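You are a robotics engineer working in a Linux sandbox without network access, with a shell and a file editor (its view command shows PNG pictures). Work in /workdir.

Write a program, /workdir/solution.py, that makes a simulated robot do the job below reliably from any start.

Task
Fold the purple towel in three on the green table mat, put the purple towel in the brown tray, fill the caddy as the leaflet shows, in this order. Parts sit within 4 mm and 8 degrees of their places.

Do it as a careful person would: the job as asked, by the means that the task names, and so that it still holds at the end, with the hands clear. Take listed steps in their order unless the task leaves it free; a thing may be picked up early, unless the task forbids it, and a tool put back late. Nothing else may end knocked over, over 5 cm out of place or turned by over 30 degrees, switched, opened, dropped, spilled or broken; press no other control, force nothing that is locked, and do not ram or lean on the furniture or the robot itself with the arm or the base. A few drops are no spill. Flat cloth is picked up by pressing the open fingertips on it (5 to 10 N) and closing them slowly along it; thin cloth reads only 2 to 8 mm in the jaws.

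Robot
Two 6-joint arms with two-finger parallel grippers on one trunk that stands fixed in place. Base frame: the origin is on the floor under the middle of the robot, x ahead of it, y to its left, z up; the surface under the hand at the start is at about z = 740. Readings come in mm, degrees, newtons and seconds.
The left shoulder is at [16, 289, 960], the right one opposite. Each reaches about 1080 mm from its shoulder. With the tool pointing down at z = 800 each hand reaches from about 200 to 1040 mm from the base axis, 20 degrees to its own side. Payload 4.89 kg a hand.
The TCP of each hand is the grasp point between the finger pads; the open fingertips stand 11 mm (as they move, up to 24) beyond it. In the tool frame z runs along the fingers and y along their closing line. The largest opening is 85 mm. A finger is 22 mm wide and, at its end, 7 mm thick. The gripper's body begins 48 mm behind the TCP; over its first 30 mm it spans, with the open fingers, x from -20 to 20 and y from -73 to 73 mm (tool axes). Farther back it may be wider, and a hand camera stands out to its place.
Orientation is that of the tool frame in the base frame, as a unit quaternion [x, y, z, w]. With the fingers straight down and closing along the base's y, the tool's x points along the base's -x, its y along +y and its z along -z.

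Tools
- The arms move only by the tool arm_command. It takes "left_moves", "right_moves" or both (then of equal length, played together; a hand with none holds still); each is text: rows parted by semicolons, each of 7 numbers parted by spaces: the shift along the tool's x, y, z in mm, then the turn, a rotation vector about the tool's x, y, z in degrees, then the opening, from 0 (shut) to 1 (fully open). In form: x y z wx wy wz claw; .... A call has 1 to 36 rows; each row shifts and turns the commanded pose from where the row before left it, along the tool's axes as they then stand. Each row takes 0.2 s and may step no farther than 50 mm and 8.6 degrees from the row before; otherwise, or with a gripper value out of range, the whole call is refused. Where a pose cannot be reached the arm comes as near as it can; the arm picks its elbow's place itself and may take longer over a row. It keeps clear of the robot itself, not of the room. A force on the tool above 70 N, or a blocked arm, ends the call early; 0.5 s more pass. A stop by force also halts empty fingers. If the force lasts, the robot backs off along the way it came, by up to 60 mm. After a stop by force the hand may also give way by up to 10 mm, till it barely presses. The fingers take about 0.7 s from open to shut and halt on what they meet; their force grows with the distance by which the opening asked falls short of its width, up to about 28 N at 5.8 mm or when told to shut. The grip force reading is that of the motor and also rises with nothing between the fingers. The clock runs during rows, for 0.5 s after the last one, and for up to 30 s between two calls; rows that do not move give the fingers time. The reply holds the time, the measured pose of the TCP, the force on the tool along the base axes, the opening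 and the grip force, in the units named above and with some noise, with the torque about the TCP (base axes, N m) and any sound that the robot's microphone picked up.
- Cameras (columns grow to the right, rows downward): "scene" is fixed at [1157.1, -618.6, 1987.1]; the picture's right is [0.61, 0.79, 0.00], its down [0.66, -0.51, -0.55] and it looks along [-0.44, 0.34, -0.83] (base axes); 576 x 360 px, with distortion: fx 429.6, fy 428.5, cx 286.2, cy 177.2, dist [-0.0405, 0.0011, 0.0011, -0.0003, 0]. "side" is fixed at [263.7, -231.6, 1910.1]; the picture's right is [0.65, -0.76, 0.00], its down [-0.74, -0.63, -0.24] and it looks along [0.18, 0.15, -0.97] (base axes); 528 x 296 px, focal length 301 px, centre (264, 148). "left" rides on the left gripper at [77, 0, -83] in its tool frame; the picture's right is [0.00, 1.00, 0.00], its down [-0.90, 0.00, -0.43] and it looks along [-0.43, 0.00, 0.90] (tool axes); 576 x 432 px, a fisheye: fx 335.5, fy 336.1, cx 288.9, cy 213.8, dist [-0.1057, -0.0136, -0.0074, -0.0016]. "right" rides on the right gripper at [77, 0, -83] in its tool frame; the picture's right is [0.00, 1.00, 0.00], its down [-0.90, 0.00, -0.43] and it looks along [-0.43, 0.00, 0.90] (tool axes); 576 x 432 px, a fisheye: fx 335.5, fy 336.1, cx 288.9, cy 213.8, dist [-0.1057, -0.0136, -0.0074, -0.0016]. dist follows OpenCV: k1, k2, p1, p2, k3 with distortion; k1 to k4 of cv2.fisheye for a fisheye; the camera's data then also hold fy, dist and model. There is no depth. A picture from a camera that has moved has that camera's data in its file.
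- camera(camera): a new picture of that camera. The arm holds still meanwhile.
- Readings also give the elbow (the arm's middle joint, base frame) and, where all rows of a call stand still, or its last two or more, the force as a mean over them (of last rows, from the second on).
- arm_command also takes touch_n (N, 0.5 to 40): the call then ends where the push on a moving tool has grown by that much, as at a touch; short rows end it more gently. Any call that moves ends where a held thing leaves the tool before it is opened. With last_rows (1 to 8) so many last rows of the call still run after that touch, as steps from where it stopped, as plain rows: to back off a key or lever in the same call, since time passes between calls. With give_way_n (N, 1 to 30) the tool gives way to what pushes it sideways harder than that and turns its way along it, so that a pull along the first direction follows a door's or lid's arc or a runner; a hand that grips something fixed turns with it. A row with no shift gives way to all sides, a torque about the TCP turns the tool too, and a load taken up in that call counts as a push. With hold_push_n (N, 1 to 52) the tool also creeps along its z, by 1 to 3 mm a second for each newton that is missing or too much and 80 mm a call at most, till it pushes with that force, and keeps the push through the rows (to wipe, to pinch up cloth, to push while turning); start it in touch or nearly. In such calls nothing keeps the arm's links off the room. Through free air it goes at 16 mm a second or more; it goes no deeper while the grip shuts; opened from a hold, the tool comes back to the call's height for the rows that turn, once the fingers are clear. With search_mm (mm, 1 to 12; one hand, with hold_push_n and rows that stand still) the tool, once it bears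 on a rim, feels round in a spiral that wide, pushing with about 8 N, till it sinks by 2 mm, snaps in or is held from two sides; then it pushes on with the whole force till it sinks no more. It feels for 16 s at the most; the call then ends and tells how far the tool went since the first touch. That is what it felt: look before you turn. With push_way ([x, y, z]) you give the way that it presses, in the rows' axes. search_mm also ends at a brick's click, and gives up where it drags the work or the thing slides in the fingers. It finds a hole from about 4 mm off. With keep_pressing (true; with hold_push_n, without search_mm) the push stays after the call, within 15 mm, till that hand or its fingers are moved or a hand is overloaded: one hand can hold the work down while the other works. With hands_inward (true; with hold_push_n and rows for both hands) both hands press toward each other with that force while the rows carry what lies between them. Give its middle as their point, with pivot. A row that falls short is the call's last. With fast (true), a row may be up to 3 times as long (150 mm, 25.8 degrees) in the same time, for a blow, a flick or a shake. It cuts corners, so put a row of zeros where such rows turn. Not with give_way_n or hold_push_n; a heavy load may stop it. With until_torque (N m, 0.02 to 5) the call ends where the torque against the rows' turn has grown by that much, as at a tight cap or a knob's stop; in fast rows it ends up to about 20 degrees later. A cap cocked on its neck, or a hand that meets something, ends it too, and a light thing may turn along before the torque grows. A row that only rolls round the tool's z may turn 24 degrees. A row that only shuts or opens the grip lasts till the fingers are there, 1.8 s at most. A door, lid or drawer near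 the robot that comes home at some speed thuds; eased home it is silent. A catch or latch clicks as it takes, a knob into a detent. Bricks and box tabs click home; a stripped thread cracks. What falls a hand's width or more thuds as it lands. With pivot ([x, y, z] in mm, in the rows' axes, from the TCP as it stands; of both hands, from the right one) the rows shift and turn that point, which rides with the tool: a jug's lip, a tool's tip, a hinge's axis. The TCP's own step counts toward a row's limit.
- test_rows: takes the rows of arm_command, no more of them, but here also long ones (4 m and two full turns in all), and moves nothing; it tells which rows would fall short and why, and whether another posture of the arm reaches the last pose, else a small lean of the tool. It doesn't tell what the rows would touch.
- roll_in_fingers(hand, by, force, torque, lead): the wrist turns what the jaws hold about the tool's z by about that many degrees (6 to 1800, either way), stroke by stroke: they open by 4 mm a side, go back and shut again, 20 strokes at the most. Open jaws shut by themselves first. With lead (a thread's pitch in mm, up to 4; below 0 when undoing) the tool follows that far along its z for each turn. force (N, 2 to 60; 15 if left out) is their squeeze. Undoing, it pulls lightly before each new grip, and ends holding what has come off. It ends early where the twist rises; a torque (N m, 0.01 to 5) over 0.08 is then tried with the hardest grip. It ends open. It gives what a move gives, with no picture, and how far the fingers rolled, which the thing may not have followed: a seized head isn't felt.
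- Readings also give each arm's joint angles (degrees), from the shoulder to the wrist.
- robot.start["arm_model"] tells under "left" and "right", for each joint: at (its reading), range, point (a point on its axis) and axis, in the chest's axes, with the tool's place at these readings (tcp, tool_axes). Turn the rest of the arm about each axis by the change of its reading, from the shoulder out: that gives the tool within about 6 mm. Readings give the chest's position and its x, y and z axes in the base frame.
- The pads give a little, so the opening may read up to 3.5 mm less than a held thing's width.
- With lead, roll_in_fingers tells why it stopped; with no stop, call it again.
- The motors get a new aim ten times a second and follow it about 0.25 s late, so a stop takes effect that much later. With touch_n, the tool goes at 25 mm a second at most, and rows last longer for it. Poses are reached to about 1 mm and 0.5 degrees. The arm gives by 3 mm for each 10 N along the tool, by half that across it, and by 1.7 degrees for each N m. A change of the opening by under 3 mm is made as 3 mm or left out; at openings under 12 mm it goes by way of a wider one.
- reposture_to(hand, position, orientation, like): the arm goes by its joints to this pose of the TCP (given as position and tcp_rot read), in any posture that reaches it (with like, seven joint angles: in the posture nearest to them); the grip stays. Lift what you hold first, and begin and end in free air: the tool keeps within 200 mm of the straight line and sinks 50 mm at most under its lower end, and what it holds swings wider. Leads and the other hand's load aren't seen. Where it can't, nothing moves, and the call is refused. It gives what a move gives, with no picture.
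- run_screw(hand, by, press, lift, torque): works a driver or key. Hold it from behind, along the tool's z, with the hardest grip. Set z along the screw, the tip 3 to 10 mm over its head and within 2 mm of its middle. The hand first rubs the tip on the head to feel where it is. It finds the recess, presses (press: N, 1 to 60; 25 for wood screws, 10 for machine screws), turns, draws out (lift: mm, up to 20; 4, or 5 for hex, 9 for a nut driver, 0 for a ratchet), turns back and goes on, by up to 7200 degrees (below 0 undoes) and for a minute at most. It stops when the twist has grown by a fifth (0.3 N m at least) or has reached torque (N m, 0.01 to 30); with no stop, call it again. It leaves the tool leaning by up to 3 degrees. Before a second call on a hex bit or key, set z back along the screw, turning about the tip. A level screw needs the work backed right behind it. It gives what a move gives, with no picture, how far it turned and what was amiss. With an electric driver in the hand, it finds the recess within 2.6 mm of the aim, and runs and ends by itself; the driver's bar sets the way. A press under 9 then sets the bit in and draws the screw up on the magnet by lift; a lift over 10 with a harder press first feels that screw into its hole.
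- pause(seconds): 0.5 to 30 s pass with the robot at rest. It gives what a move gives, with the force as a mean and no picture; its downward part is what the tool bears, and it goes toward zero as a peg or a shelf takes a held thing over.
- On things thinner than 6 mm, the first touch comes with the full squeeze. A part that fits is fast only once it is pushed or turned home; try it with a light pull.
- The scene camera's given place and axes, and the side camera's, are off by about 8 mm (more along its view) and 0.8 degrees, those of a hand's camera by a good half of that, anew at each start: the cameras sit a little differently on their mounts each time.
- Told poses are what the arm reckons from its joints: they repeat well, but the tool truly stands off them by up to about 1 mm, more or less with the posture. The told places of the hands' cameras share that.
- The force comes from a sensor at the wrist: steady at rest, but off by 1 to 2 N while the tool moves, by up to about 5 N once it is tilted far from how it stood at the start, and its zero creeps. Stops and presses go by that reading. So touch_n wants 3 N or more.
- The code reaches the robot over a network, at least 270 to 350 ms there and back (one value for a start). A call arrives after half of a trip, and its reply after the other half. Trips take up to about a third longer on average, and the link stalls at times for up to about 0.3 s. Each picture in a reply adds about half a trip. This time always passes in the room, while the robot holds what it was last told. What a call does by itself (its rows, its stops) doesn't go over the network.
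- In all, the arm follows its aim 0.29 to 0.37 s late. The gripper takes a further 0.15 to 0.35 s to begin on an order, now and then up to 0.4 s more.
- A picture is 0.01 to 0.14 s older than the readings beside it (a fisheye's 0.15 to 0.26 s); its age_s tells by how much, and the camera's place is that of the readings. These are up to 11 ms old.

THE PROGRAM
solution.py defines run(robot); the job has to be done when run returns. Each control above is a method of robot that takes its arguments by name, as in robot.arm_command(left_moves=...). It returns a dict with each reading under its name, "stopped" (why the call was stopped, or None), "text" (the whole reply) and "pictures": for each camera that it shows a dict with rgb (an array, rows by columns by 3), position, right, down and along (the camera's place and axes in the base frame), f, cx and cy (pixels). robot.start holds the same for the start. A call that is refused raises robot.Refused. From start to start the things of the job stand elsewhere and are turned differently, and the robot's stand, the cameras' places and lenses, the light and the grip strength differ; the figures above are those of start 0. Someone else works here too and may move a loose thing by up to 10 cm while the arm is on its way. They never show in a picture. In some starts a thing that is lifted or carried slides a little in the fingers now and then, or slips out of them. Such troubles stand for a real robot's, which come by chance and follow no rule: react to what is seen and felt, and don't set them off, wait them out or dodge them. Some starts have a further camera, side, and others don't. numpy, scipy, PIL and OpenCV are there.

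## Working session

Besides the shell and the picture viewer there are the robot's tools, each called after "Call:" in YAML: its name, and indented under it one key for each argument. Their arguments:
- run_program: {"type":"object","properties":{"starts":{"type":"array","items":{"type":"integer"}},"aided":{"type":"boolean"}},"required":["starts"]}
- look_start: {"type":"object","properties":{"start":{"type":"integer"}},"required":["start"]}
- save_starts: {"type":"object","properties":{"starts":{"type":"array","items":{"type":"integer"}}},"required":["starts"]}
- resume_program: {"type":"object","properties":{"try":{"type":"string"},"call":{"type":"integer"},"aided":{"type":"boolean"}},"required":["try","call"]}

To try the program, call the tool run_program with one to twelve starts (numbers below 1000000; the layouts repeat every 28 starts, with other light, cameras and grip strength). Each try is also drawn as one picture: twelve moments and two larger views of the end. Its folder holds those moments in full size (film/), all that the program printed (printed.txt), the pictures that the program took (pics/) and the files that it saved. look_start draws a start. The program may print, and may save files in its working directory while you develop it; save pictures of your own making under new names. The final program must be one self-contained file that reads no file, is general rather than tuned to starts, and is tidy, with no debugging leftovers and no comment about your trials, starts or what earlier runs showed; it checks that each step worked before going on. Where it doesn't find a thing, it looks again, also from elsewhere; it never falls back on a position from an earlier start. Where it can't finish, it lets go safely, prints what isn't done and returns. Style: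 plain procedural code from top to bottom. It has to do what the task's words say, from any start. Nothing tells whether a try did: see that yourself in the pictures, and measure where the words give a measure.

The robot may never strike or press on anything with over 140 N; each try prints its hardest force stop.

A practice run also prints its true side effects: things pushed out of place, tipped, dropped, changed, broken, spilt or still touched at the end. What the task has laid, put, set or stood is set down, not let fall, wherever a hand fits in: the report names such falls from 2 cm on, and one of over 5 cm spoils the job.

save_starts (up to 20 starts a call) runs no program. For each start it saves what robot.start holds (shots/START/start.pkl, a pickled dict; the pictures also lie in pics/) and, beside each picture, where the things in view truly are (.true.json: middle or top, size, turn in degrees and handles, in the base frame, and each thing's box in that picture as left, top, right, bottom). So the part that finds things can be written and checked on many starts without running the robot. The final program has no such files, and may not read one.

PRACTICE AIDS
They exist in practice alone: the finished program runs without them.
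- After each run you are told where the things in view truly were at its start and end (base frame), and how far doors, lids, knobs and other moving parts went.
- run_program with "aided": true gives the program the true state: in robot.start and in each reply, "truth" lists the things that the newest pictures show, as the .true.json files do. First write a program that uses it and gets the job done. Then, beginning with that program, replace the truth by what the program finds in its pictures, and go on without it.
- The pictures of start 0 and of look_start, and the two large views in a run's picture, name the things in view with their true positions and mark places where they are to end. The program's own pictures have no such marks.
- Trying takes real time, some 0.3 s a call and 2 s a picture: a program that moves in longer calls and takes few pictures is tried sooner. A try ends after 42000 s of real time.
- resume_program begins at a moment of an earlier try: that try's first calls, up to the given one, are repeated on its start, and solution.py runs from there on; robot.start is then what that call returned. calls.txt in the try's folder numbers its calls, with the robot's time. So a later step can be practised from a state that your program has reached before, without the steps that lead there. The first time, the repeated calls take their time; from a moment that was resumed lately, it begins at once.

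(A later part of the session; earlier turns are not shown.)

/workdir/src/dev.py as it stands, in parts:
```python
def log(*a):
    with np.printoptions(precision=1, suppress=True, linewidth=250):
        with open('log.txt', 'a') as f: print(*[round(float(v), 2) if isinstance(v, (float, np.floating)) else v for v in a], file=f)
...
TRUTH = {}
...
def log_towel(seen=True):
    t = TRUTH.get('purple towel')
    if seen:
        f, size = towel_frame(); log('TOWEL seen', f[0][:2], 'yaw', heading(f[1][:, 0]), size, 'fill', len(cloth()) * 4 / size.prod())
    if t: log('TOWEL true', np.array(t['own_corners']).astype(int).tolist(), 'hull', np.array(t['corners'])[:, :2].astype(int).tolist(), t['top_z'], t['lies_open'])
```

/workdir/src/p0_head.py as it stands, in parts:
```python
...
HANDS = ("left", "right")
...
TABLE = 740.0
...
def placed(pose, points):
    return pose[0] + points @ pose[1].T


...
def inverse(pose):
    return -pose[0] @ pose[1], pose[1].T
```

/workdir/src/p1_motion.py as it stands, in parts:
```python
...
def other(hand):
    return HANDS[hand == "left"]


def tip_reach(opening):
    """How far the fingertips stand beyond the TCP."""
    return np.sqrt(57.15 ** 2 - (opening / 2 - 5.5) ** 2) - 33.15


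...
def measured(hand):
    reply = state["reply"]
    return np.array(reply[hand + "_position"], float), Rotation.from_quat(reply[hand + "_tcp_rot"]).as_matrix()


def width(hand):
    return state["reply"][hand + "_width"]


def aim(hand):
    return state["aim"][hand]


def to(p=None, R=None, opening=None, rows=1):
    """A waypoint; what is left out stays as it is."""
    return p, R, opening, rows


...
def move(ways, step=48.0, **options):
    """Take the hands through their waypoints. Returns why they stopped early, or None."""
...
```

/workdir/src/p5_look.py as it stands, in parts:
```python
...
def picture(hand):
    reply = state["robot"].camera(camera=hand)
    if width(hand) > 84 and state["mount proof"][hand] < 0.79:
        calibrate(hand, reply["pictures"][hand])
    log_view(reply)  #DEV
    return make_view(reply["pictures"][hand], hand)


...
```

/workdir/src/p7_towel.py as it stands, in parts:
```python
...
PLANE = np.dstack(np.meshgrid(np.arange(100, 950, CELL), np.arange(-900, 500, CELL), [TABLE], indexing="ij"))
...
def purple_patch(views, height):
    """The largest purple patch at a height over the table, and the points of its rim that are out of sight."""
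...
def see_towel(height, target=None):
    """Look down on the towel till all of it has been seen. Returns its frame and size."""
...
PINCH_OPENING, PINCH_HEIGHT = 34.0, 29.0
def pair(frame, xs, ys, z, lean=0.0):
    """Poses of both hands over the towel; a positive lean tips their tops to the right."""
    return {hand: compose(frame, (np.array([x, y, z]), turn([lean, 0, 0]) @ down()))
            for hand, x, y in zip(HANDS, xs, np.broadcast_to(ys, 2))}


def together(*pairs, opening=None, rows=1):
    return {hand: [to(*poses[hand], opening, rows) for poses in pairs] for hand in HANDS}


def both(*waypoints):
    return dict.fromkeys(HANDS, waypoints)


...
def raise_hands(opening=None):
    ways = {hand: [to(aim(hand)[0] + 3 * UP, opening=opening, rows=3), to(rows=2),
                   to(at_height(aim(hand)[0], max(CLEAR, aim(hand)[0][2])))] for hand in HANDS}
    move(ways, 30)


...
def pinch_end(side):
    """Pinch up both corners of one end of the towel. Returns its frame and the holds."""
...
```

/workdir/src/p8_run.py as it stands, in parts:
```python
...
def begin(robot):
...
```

```bash
cd /workdir && cat src/p6_parts.py; cat dev/build.py dev/ed.py dev/ll.sh dev/mont.py dev/x1.py dev/t_parts.py
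```

```text
# ---------------------------------------------------------------- room round the gripper

def bodies(*left_out):
    return np.vstack([placed(pose, MODELS[name]["body"]) for name, pose in state["things"].items()
                      if name not in left_out])


def hand_gap(pose, opening, points):
    """The least distance from the gripper to any of these points."""
    boxes = gripper_boxes(opening)
    near = placed(inverse(pose), points[np.linalg.norm(points - pose[0], axis=1) < 190])
    outside = np.maximum(boxes[:, :1] - near, near - boxes[:, 1:])
    return (np.linalg.norm(outside.clip(0), axis=2) + outside.max(2).clip(None, 0)).min(initial=99)


def gripper_points(pose, opening):
    return placed(pose, np.vstack([grid(*(np.linspace(low, high, int((high - low) / 10) + 2) for low, high in box.T))
                                   for box in gripper_boxes(opening)]))


def height_above_table(pose, opening):
    return pose[0][2] + (gripper_boxes(opening) * pose[1][2]).min(1).sum(1).min() - TABLE


def backed(pose, distance):
    return pose[0] - distance * pose[1][:, 2], pose[1]


def hover(pose):
    """The pose from which the hand comes straight in."""
    return backed(pose, max(70, (CLEAR - pose[0][2]) / -pose[1][2, 2]))


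def cheapest(options, hands, name, passed=()):
    """Of options (cost, tool pose, width, opening, ...) the best one with room for arm and gripper, and its hand."""
    everything, loose = bodies(name), bodies(name, "board", *passed)
    best, least = (None, None), np.inf
    for option in sorted(options, key=lambda option: option[0]):
        cost, pose, closed, opening = option[:4]
        if cost >= least:
            break
        for hand in hands:
            room = min(arm_room({hand: p, other(hand): rest_pose(other(hand))}) for p in (pose, hover(pose)))
            if room < 0 or height_above_table(pose, closed) < 1 or hand_gap(pose, closed, everything) < 0.5:
                continue
            gap = min(hand_gap(backed(pose, distance), opening, loose) for distance in (0, 35, 70))
            total = cost + 60 * (hand != hands[0]) + 3 * max(0, 14 - gap) + 0.5 * max(0, 20 - room)
            if gap > 2 and total < least:
                best, least = (hand, option), total
    return best


# ---------------------------------------------------------------- picking up

def stands(pose):
    return pose[1][2, 2] > 0.7


def grasps(name):
    """Ways to take a part as it lies: (cost, tool pose, width between the pads, opening)."""
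    pose = state["things"][name]
    across, axis = pose[1][:, 1], pose[1][:, 2]
    leans = {0: 0, 12: 15, -12: 15, 25: 40, -25: 40}
    if name not in RINGS:
        sides = [(across, 52)] if name == "drainer" else [(across, 36), (pose[1][:, 0], 56)]
        holds = [(placed(pose, (9 if name == "drainer" else 6) * UP), axis, sign * y, closed, leans)
                 for y, closed in sides for sign in (1, -1)]
    elif stands(pose):
        holds = [(placed(pose, 30 * UP), axis, turn(yaw * axis) @ across, 26, leans) for yaw in range(0, 360, 15)]
    else:
        y = unit(np.cross(UP, axis))
        up = np.cross(axis, y)
        leans = {50: 0, 42: 10, 25: 160, 0: 150, -25: 160}
        holds = [(placed(pose, 32 * UP) - depth * up, up, sign * y, 26,
                  {sign * lean: cost + 5 * (8 - depth) for lean, cost in leans.items()})
                 for sign in (1, -1) for depth in (8, 4)]
    options = []
    for tips, up, y, closed, leans in holds:
        for lean, cost in leans.items():
            z = turn(lean * y) @ -up
            R = np.c_[np.cross(y, z), y, z]
            p = tips + 11 * abs(np.sin(np.radians(lean))) * up - tip_reach(closed) * z
            cost += 0.08 * abs(heading(-R[:, 0]) + 20) + 0.3 * closed
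            cost += 80 * sum(angle_between(y, tried) < 25 for place, tried in state["failed"][name]
                             if np.linalg.norm(place - middle(name)) < 10)
            options += [(cost + extra, (p, R), closed, closed + spare) for spare, extra in ((22, 0), (10, 15))]
    return options


def reach_in(name, hand, pose, opening):
    """Come along the fingers to a grasp, if the part still lies there. True if they got round it untouched."""
    part = state["things"][name]
    depth = tip_reach(opening) - placed(inverse(pose), placed(part, MODELS[name]["body"]))[:, 2].min()
    if travel({hand: (*hover(pose), opening)}) or move({hand: [to(*backed(pose, depth + 22)), to(rows=1)]}, 16):
        return False
    seen, share = fit([picture(hand)], MODELS[name], part, np.eye(6, 2) * 2, (5, 2.5, 1.2))
    log("   last look", share, seen[0] - part[0])  #DEV
    if share < 0.3 or np.linalg.norm(seen[0] - part[0]) > 4:
        return False
    touched = move({hand: [to(*backed(pose, 8)), to(*pose, rows=4)]}, 5, touch_n=5)
    return not touched or (pose[0] - measured(hand)[0]) @ pose[1][:, 2] < 3


def withdraw(hand, opening):
    """Open the fingers that far and draw them straight out."""
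    pose = aim(hand)[:2]
    move({hand: [to(opening=opening), to(rows=2), to(*backed(pose, 12), rows=3), to(*hover(pose))]}, 25)


def squared_grip(name, grip):
    """A part's pose in the tool frame once the pads have centred and squared it."""
    p, R = grip
    centre = MODELS[name]["body"].mean(0)
    if name in RINGS:
        R = turn(swing(R[:, 2], unit(R[:, 2] * (1, 0, 1)))) @ R
    else:
        side = R[:, abs(R[1]).argmax()]
        R = turn(swing(side, np.array([0, np.sign(side[1]), 0]))) @ R
    return placed(grip, centre) * (1, 0, 1) - R @ centre, R


def pick(name):
    """Take a part. Returns the hand, the part's pose in its tool frame and its width there; or None."""
    hand, option = cheapest(grasps(name), HANDS, name)
    if not hand:
        return None
    log("PICK", name, hand, option[0], option[1][1][:, 2], heading(-option[1][1][:, 0]), option[2:])  #DEV
    make_way(hand)
    yaw = heading(np.cross(option[1][1][:, 1], UP))
    views = look(hand, middle(name), 200, yaw, -30) + look(hand, middle(name), 190, yaw, 8)
    expected = middle(name)
    if not track(views, name):
        search(name, expected)
        return None
    hand, option = cheapest(grasps(name), [hand], name)
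    if not hand or np.linalg.norm(middle(name) - expected) > 25:
        return None
    _, pose, closed, opening = option
    around = reach_in(name, hand, pose, opening)
    if around:
        move({hand: [to(opening=closed + 4, rows=2), to(opening=closed - 9, rows=4), to(rows=3)]})
    if not around or not closed - 5 < width(hand) < closed + 2:
        log("GRASP FAILED", around, width(hand))  #DEV
        state["failed"][name].append((middle(name), pose[1][:, 1]))
        withdraw(hand, opening)
        return None
    state["held"][hand] = name
    return hand, squared_grip(name, compose(inverse(measured(hand)), state["things"][name])), closed


# ---------------------------------------------------------------- putting down

def homes(name):
    """The poses that the leaflet gives a part, with their costs."""
    caddy = state["things"]["caddy"]
    if name in RINGS:
        return [(0, compose(caddy, (RINGS[name] - SOCKET_DEPTH * UP, turn(yaw * UP)))) for yaw in range(0, 360, 15)]
    return [(0, compose(caddy, (RECESS + 16 * (name == "soap") * UP, turn(yaw * UP)))) for yaw in (0, 180)]


def in_the_way(points):
    return state["lanes"].query(points)[0].min() < 10


def free_spots(name):
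    """Roomy places to park a part, on the board or on the table beside it, with their costs."""
    board, pose, body = state["things"]["board"], state["things"][name], MODELS[name]["body"]
    neighbours, radius = cKDTree(bodies(name, "board")[:, :2]), np.linalg.norm(body[:, :2], axis=1).max()
    spots = []
    for spot in grid(range(-130, 131, 13), range(-156, 157, 13), [0]):
        inside = min(155 - abs(spot[0]), 90 - abs(spot[1]))
        p = placed(board, spot + 8 * UP * (inside > 0))
        room = neighbours.query(p[:2])[0] - radius
        flat = inside > 6 + 0.7 * radius or (inside < -8 - radius and p[1] > board[0][1])
        reached = min(arm_room({"left": (p + 45 * UP, down(yaw))}) for yaw in (-90, 0)) > 10
        if flat and room > 14 and reached and not in_the_way(np.vstack([p + circle(radius + 4, z) for z in (0, body[:, 2].max())])):
            spots.append((max(0, 45 - room) + 0.03 * np.linalg.norm(p - pose[0]) + 12 * (inside < 0), p))
    lying = MODELS[name]["patterns"][-1][0]
    return [(cost + extra, compose((p, turn(yaw * UP)), rest)) for cost, p in sorted(spots, key=lambda s: s[0])[:40]
            for extra, rest in [(0, LEVEL_POSE)] + [(150, as_it_lies(pose, lying))] * (not stands(pose))
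            for yaw in range(0, 360, 30)]


def as_it_lies(pose, lying):
    """A lying bottle's resting pose, rolled about its axis as it is now."""
    R = turn(-heading(pose[1][:, 2]) * UP) @ pose[1]
    return lying[0], turn(swing(R[:, 2], lying[1][:, 2])) @ R


def choose_place(name, hand, grip, closed, targets, passed=()):
    """The best of these poses for a held part, and the opening to let it go with."""
    options = []
    for cost, target in targets:
        pose = compose(target, inverse(grip))
        lean = angle_between(pose[1][:, 2], -UP)
        cost += 0.2 * lean + 0.05 * np.linalg.norm(turn_vector(aim(hand)[1].T @ pose[1]))
        if lean < 53:
            options.append((cost, pose, closed, closed + 10, target))
    option = cheapest(options, [hand], name, passed)[1]
    return option and option[4]


def carry(name, hand, grip, goal):
    """Bring a held part to a pose, no higher than it takes to pass over the others. True if it's still held."""
    goals, others, held = {hand: (*goal, aim(hand)[2])}, bodies(name), placed(grip, MODELS[name]["body"])
    tree, squeezed = cKDTree(others), width(hand)
    for floor in np.arange(aim(hand)[0][2] + 25, CLEAR + 60, 10):
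        routes = plan_travel(goals, floor)
        if routes and all(tree.query(placed(pose, held))[0].min() > 16 and hand_gap(pose, squeezed, others) > 10
                          and placed(pose, held)[:, 2].min() > TABLE + 22 for pose in routes[hand][1:]):
            break
    return not travel(goals, floor) and width(hand) > squeezed - 3


def without_part(view, name, pose):
    """A view with the held part blanked out."""
    hidden = silhouette(view, placed(pose, MODELS[name]["body"]))
    return dict(view, rgb=np.where(hidden[..., None], np.float32(np.nan), view["rgb"]))


def recheck(name, hand, grip, target, at_home):
    """Look at the part in the fingers and at the caddy under it. Returns grip and target, or None if amiss."""
    view, tool = picture(hand), measured(hand)
    x, y, z = tool[1].T
    pose = compose(tool, grip)
    lever = np.radians(np.cross(y, pose[0] - tool[0] - 12 * z))
    freedom = np.c_[np.r_[x, 0, 0, 0], np.r_[0.3 * y, 0, 0, 0], np.r_[2 * z, 0, 0, 0], np.r_[2 * lever, 2 * y]]
    seen, share = fit([view], MODELS[name], pose, freedom, (6, 3, 1.5, 0.8))
    log("   in hand", share, (seen[0] - pose[0]) @ tool[1], turn_vector(seen[1] @ pose[1].T) @ tool[1]); log_found(name, pose, "felt"); log_found(name, seen, "seen")  #DEV
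    if share > 0.4 and np.linalg.norm(seen[0] - pose[0]) > 1.2:
        grip = compose(inverse(tool), seen)
    if at_home:
        caddy = state["things"]["caddy"]
        found, share = fit([without_part(view, name, seen)], MODELS["caddy"], caddy,
                           np.diag([2, 2, 0.1, 0.1, 0.1, 1]), (4, 2, 1))
        log("   caddy under it", share, found[0] - caddy[0]); log_found("caddy", found)  #DEV
        if share < 0.35:
            return None
        state["things"]["caddy"], target = found, compose(found, compose(inverse(caddy), target))
    return grip, target


def set_down(name, hand, grip, closed, target, at_home):
    """Lower the held part till it bears on its place, feeling for the seat if it lands on a rim, and let go."""
    pose = compose(target, inverse(grip))
    normal = state["things"]["caddy"][1][:, 2] if at_home else UP
    rim = at_home * (SOCKET_DEPTH if name in RINGS else 4.5 * (name == "drainer"))
    move({hand: [to(pose[0] + (rim + 7) * normal, pose[1], rows=2), to(rows=2)]}, 14)
    touched = move({hand: [to(pose[0] - (3 if at_home else 9) * normal)]}, 2, touch_n=4)
    high = (measured(hand)[0] - pose[0]) @ normal
    log("   set down", bool(touched), high)  #DEV
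    if touched and rim and high > 0.6 * rim:
        move({hand: [to(rows=3)]}, hold_push_n=6, search_mm=4, push_way=list(-normal @ pose[1]))
        log("   searched", (measured(hand)[0] - pose[0]))  #DEV
    state["things"][name] = compose(measured(hand), grip)
    move({hand: [to(measured(hand)[0] + 0.2 * normal)]})
    withdraw(hand, closed + (3.5 if at_home and name == "drainer" else 10))
    state["held"][hand] = None


def shift_part(name, to_home):
    """One attempt to bring a part home or to a free spot. True if it was set down in the caddy.

    A lying bottle is first stood on a free spot.
    """
    hold = pick(name)
    if not hold:
        return False
    hand, grip, closed = hold
    target = to_home and stands(state["things"][name]) and choose_place(name, *hold, homes(name), ("caddy", "drainer"))
    for at_home in (True, False)[not target:]:
        target = target if at_home else choose_place(name, *hold, free_spots(name)) or state["things"][name]
        pose = compose(target, inverse(grip))
        log("PLACE", name, at_home, target[0], pose[1][:, 2], heading(-pose[1][:, 0]))  #DEV
        if not carry(name, hand, grip, (pose[0] + 28 * UP, pose[1])):
            break
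        checked = recheck(name, hand, grip, target, at_home)
        if checked:
            set_down(name, hand, checked[0], closed, checked[1], at_home)
            return at_home
    log("CARRY FAILED")  #DEV
    state["things"][name] = compose(measured(hand), grip)
    let_go(hand)
    return False


def let_go(hand):
    """Set down whatever the hand holds, open it and raise it."""
    if state["held"][hand] and width(hand) > aim(hand)[2] + 2:
        move({hand: [to(at_height(aim(hand)[0], TABLE + 20))]}, 4, touch_n=5)
    withdraw(hand, min(85, width(hand) + 16))
    state["held"][hand] = None


def first_to_move(name):
    """A part itself if it can be taken as it lies, or else the nearest loose part that can."""
    loose = [part for part in PARTS if part in state["things"] and (part == name or part not in state["home"])]
    loose.sort(key=lambda part: np.linalg.norm(middle(part) - middle(name)))
    part = next((part for part in loose if cheapest(grasps(part), HANDS, part)[0]), None)
    require(part, f"no hand gets round the {TITLES.get(name, name)}")
    return part


def clear(lanes):
    """Park the parts that lie at these points, the tall ones first."""
    state["lanes"] = cKDTree(lanes)
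    for _ in range(12):
        names = [name for name in reversed(PARTS) if name in state["things"]
                 and in_the_way(placed(state["things"][name], MODELS[name]["body"]))]
        log("CLEAR", names)  #DEV
        if not names:
            return
        shift_part(first_to_move(max(names, key=lambda name: middle(name)[2])), False)
    require(False, "the parts that are in the way could not be put aside")


# ---------------------------------------------------------------- filling the caddy

def is_home(views, name):
    """Whether these views show a part where the leaflet has it."""
    model, home = MODELS[name], homes(name)[0][1]
    above_rim = dict(model, pieces=model["pieces"][name in RINGS:])
    freedom = np.diag([3, 3, 3, 0.5, 0.5, 0.1] if name in RINGS else [3, 3, 3, 4, 4, 5])
    seen, share = fit(views, above_rim, home, freedom, (5, 3, 1.5))
    p, R = compose(inverse(home), seen)
    log("   home?", name, share, p, turn_vector(R)); log_found(name, seen, "seated")  #DEV
    sits = share > 0.5 and np.hypot(p[0], p[1]) < 3 and abs(p[2]) < 3 and np.linalg.norm(turn_vector(R)) < 5
    return sits and note(name, seen)


def fill_caddy():
    """Put in one part after the other, and after each see which of them sit in their places."""
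    if not track(caddy_views(), "caddy"):
        search("caddy", middle("caddy"))
    clear(gripper_points(compose(state["things"]["caddy"], (RECESS + 30 * UP, down())), 62))
    tried = set()
    for _ in range(16):
        name = next(name for name in PARTS if name not in state["home"])
        if name not in state["things"]:
            search(name, middle("board"))
        part = first_to_move(name)
        if shift_part(part, part == name):
            tried.add(part)
            views = caddy_views()
            if not track(views, "caddy"):
                search("caddy", middle("caddy"))
                views = caddy_views()
            state["home"] = {part for part in tried if is_home(views, part)}
            if "soap" in state["home"]:
                state["home"].add("drainer")  # hidden under the soap, which it holds at its height
            if len(state["home"]) == len(PARTS):
                return
    require(False, f"the {TITLES.get(name, name)} does not sit in its place")
# build.py [final | extra dev file]
import sys,glob,re
final=sys.argv[1:]==['final']
fs=sorted(glob.glob('/workdir/src/p*.py'))
if not final: fs=fs[:1]+['/workdir/src/dev.py']+fs[1:]+['/workdir/dev/%s.py'%a for a in sys.argv[1:]]
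t='\n\n\n'.join(open(f).read().strip('\n') for f in fs)+'\n'
if final: t=''.join(l for l in t.splitlines(True) if '#DEV' not in l)
compile(t,'s','exec'); open('/workdir/solution.py','w').write(t); print(len(t.splitlines()),'lines')
def sub(f,a,b,c=1):
    f='/workdir/src/'+f+'.py'; s=open(f).read(); assert a in s,(f,a); open(f,'w').write(s.replace(a,b,c))
def cut(f,a,b,new):
    f='/workdir/src/'+f+'.py'; s=open(f).read(); i=s.index(a); j=s.index(b,i) if b else len(s); open(f,'w').write(s[:i]+new+s[j:])
#!/bin/bash
d=$(ls -d /workdir/runs/* | tail -1); echo $d; date
grep -v -E "   view|calibrate|detect" $d/log.txt | sed -E 's/ e \[[^]]*\]//g' | cut -c1-${1:-230}
import sys,cv2,numpy as np
out,cols,scale=sys.argv[1],int(sys.argv[2]),float(sys.argv[3])
ims=[]
for f in sys.argv[4:]:
    im=cv2.imread(f)
    im=cv2.resize(im,None,fx=scale,fy=scale,interpolation=cv2.INTER_AREA if scale<1 else cv2.INTER_CUBIC)
    cv2.putText(im,f[-34:],(2,12),0,0.4,(0,255,255),1)
    ims.append(im)
h=max(i.shape[0] for i in ims);w=max(i.shape[1] for i in ims)
rows=(len(ims)+cols-1)//cols
M=np.zeros((rows*h,cols*w,3),np.uint8)
for k,i in enumerate(ims): M[k//cols*h:k//cols*h+i.shape[0],k%cols*w:k%cols*w+i.shape[1]]=i
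cv2.imwrite(out,M)
def tw(tag, h='right'):
    picture(h); log(tag); log_towel(False)
def run(robot):
    begin(robot)
    frame, size = see_towel(8, np.array([400, -180, 740.]))
    xs = np.array([-128, 128.]); e = -size[1] / 2 + 160
    for y, F, d in ((e + 60, 1.5, -30), (e + 40, 4, -30)):
        touch = {hand: (*pose, 10) for hand, pose in pair(frame, xs, y, 135).items()}
        travel(touch); move(together(pair(frame, xs, y, 45)), 20)
        move(both(to(rows=6)), hold_push_n=F); tw('pressed')
        z = aim('left')[0][2] - 740
        move({h: [to(aim(h)[0] + (0, d, 0))] for h in HANDS}, 4, hold_push_n=F); tw('dragged')
        raise_hands(); see_towel(8)
def run(robot):
    begin(robot)
    for t in robot.start['truth']: TRUTH[t['name']] = t
    m = np.array(TRUTH['green table mat']['top'])
    survey(m + (-20, 335, 0))
    fill_caddy()
    final_report()
```

View /workdir/start0/pics/000_scene.png

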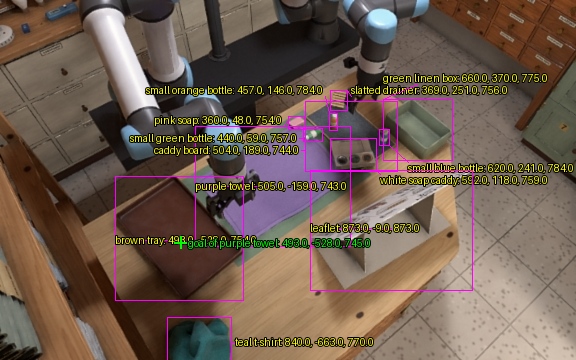

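```bash
cd /workdir && ls runs | tail -30 | tr '\n' ' '; grep -v -E "   view|calibrate|detect" runs/023*/log.txt | sed -E 's/ e \[[^]]*\]//g' | grep -E "hold_push|TOWEL true" | cut -c1-220; echo; grep -v -E "   view|calibrate|detect" runs/022_start201/log.txt | sed -E 's/ e \[[^]]*\]//g' | tail -14 | cut -c1-330
```

```text
017_start2 018_start12 018_start27 019_start115 019_start144 019_start173 019_start202 019_start231 019_start260 019_start28 019_start289 019_start318 019_start347 019_start57 019_start86 020_start38 020_start50 021_start33 021_start36 021_start48 021_start55 022_start117 022_start145 022_start201 022_start229 022_start257 022_start33 022_start61 022_start89 023_start33 TOWEL true [[246, -331, 744], [545, -332, 743], [551, -173, 750], [259, -173, 749]] hull [[260, -37], [246, -331], [545, -332], [554, -37]] 759.0 0.68
   t=68.8 l [ 268.3 -110.3  779.7] F [ 0.2 -0.2  0.2] w 9.2 r [ 525.1 -114.2  782.3] F [-0.2  0.4  0.2] w 10.4 {'hold_push_n': 1.5}  
TOWEL true [[246, -331, 744], [545, -332, 743], [551, -173, 750], [259, -173, 749]] hull [[260, -37], [246, -331], [545, -332], [554, -37]] 759.0 0.68
   t=73.1 l [ 268.5 -139.7  775. ] F [-0.1 -0.5 -0.2] w 9.2 r [ 525.5 -143.5  778.2] F [-0.5  0.3  0.2] w 10.4 {'hold_push_n': 1.5}  
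TOWEL true [[246, -331, 744], [545, -332, 743], [551, -173, 750], [260, -174, 749]] hull [[260, -37], [246, -331], [545, -332], [554, -37]] 759.0 0.68
TOWEL true [[246, -331, 744], [545, -332, 743], [551, -173, 750], [260, -174, 749]] hull [[260, -37], [246, -331], [545, -332], [554, -37]] 759.0 0.68
   t=94.4 l [ 268.8 -131.6  777.4] F [ 0.   0.2 -0.1] w 10.4 r [ 524.4 -135.5  777.4] F [ 0.  -0.3  0.4] w 10.0 {'hold_push_n': 4}  
TOWEL true [[246, -331, 744], [545, -332, 743], [551, -173, 750], [260, -174, 749]] hull [[260, -37], [246, -331], [545, -332], [554, -37]] 759.0 0.68
   t=98.8 l [ 269.4 -161.3  771.1] F [0.  1.1 3. ] w 10.4 r [ 525.3 -165.2  772. ] F [0.1 2.  2.6] w 10.0 {'hold_push_n': 4}  
TOWEL true [[243, -341, 744], [542, -348, 743], [550, -198, 753], [262, -199, 753]] hull [[243, -341], [542, -348], [555, -60], [261, -61]] 759.0 0.66
TOWEL true [[243, -341, 744], [541, -349, 743], [551, -196, 750], [261, -198, 753]] hull [[243, -341], [541, -349], [555, -59], [261, -60]] 759.0 0.66

   t=139.5 l [ 272.8 -326.2  769.1] F [-0.7 -0.1  0.3] w 34.6 r [ 525.7 -326.4  770.8] F [0.1 0.5 0.3] w 34.6 {'touch_n': 4}  
   changed area 0.0
   t=150.3 l [ 272.8 -326.1  767.7] F [0.1 0.3 7.1] w 7.9 r [ 525.3 -326.   767.2] F [-1.3  0.6  5.7] w 3.2 {'hold_push_n': 7}  
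   t=153.3 l [ 271.6 -304.9  824.4] F [-0.4 -0.4 -0.4] w 0.0 r [ 526.1 -305.5  825.2] F [-0.2  0.4 -0.2] w 2.9  stopped in row 3 (left hand): the held thing left the tool; the commanded pose is now the  
STOPPED the towel slipped out of the fingers
   t=157.8 l [ 271.9 -298.2  893.7] F [-0.2  0.5 -0.2] w 15.8   
   t=162.0 r [ 526.1 -304.6  769.3] F [ 0.  -0.3  2.5] w 2.9 {'touch_n': 5} stopped in row 17 (right hand): the force on the tool changed by as much as was asked; the 
   t=167.2 r [ 525.8 -295.3  874.9] F [-0.5  0.  -0.3] w 19.1   
   t=173.3 l [ 441.4  461.9 1000. ] F [-0.2 -0.1 -0.1] w 85.3 r [ 439.2 -462.2 1000.3] F [0.1 0.2 0.1] w 85.3   
FINAL drainer [ -85. -243.   -6.] tilt 11 0 yaw 85.0
FINAL soap [  23. -195.   -2.] tilt 0 0 yaw 76.0
FINAL green [  65. -118.   25.] tilt 0 0 yaw 27.0
FINAL blue [ -80. -169.   25.] tilt 0 0 yaw -27.0
FINAL orange [ -26. -119.   25.] tilt 0 0 yaw 66.0
```

```bash
cd /workdir && cat > dev/x2.py <<'EOF'
def corners():
    picture('right'); return np.array(TRUTH['purple towel']['own_corners'])
def arc_pairs(frame, xs, ys, landing, H, lean, ss):
    return [pair(frame, xs, ys + (landing - ys) * (1 - np.cos(np.pi * s)) / 2, PINCH_HEIGHT + 10 * s + H * np.sin(np.pi * s), lean * s) for s in ss]
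def run(robot):
    begin(robot)
    for t in robot.start['truth']: TRUTH[t['name']] = t
    rng = np.random.default_rng(int(robot.start['pictures']['scene']['position'][0] * 1000) % 100000)
    frame, size = see_towel(5, np.array(TRUTH['green table mat']['top']))
    method = 'ab'[rng.integers(2)]
    for trial in range(3):
        c0 = placed(inverse(frame), corners())
        frame, xs, ys = pinch_end(1)
        floor = {h: measured(h)[0][2] - TABLE for h in HANDS}
        H, s, hand = rng.choice([45, 45, 100]), rng.uniform(0.35, 0.9), HANDS[rng.integers(2)]
        i = HANDS.index(hand); landing = ys - 260
        log('TRIAL', method, 'H', H, 's', s, hand, floor)
        if move(together(*arc_pairs(frame, xs, ys, landing, H, 30, np.linspace(0, s, 12)[1:])), 30):
            hand = min(HANDS, key=width); i = HANDS.index(hand)
            s = np.arccos(np.clip(1 - 2 * (ys[i] - placed(inverse(frame), aim(hand)[0])[1]) / 260, -1, 1)) / np.pi
            log('REAL SLIP', hand, s)
        else:
            move({hand: [to(opening=30), to(rows=3)]})
        yh = placed(inverse(frame), aim(hand)[0])[1]
        move({hand: [to(*pair(frame, xs, yh, 135)[hand], 10), to(rows=2)]}, 30)
        x, y, _ = placed(inverse(frame), PLANE[purple_patch([picture(hand)], 8)[0] > 0]).T
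        crease = y[abs(x - xs[i]) < 8].max(); edge = min(2 * crease - (ys[i] + 20) + 8, crease)
        c = placed(inverse(frame), corners())
        log('AFTER SLIP hand y', yh, 'crease', crease, 'edge est', edge, 'corners', c.astype(int).tolist())
        at = lambda y, w, dz: to(*pair(frame, xs, y, floor[hand] + dz + tip_reach(max(w, 11)) - 24)[hand], w)
        if method == 'a':
            inner = edge + 36
            move({hand: [at(inner - 35, 70, 30)]}, 30); move({hand: [at(inner - 35, 70, 4), to(rows=2)]}, 5)
            move({hand: [at(inner - w / 2, w, 4) for w in np.linspace(66, 0, 15)] + [to(rows=4)]})
            log('REGRIP', width(hand))
            ys2 = ys - (edge + 20 - inner + 2) * 0
            move(together(*arc_pairs(frame, xs, ys, landing, H, 30, np.linspace(s, 1, 8)), rows=2), 20)
            log('LANDED', placed(inverse(frame), corners()).astype(int).tolist(), [width(h) for h in HANDS]); log_towel(False)
            move(together(*arc_pairs(frame, xs, ys + 10, landing, H, 30, np.linspace(1, 0, 16))), 30)
        else:
            move({hand: [to(*pair(frame, xs * 0.9, edge - 45, 60)[hand])]}, 30)
            back = arc_pairs(frame, xs, ys + 5, landing, H, 30, np.linspace(s, 0, 20))
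            ways = {other(hand): [to(*b[other(hand)]) for b in back],
                    hand: [to(*pair(frame, xs * 0.9, y, floor[hand] + 3.5)[hand]) for y in np.linspace(edge - 45, ys[i] + 20, 20)]}
            move({hand: ways[hand][:1]}, 6); move(ways, 20)
        move(both(to(opening=40, rows=5), to(rows=2))); raise_hands()
        log('RESULT', (placed(inverse(frame), corners()) - c0).astype(int).tolist())
        frame, size = see_towel(5)
        if size[1] < 430 or TRUTH['purple towel']['lies_open'] < 0.93: break
EOF
python3 dev/build.py x2
```

```text
1462 lines
```

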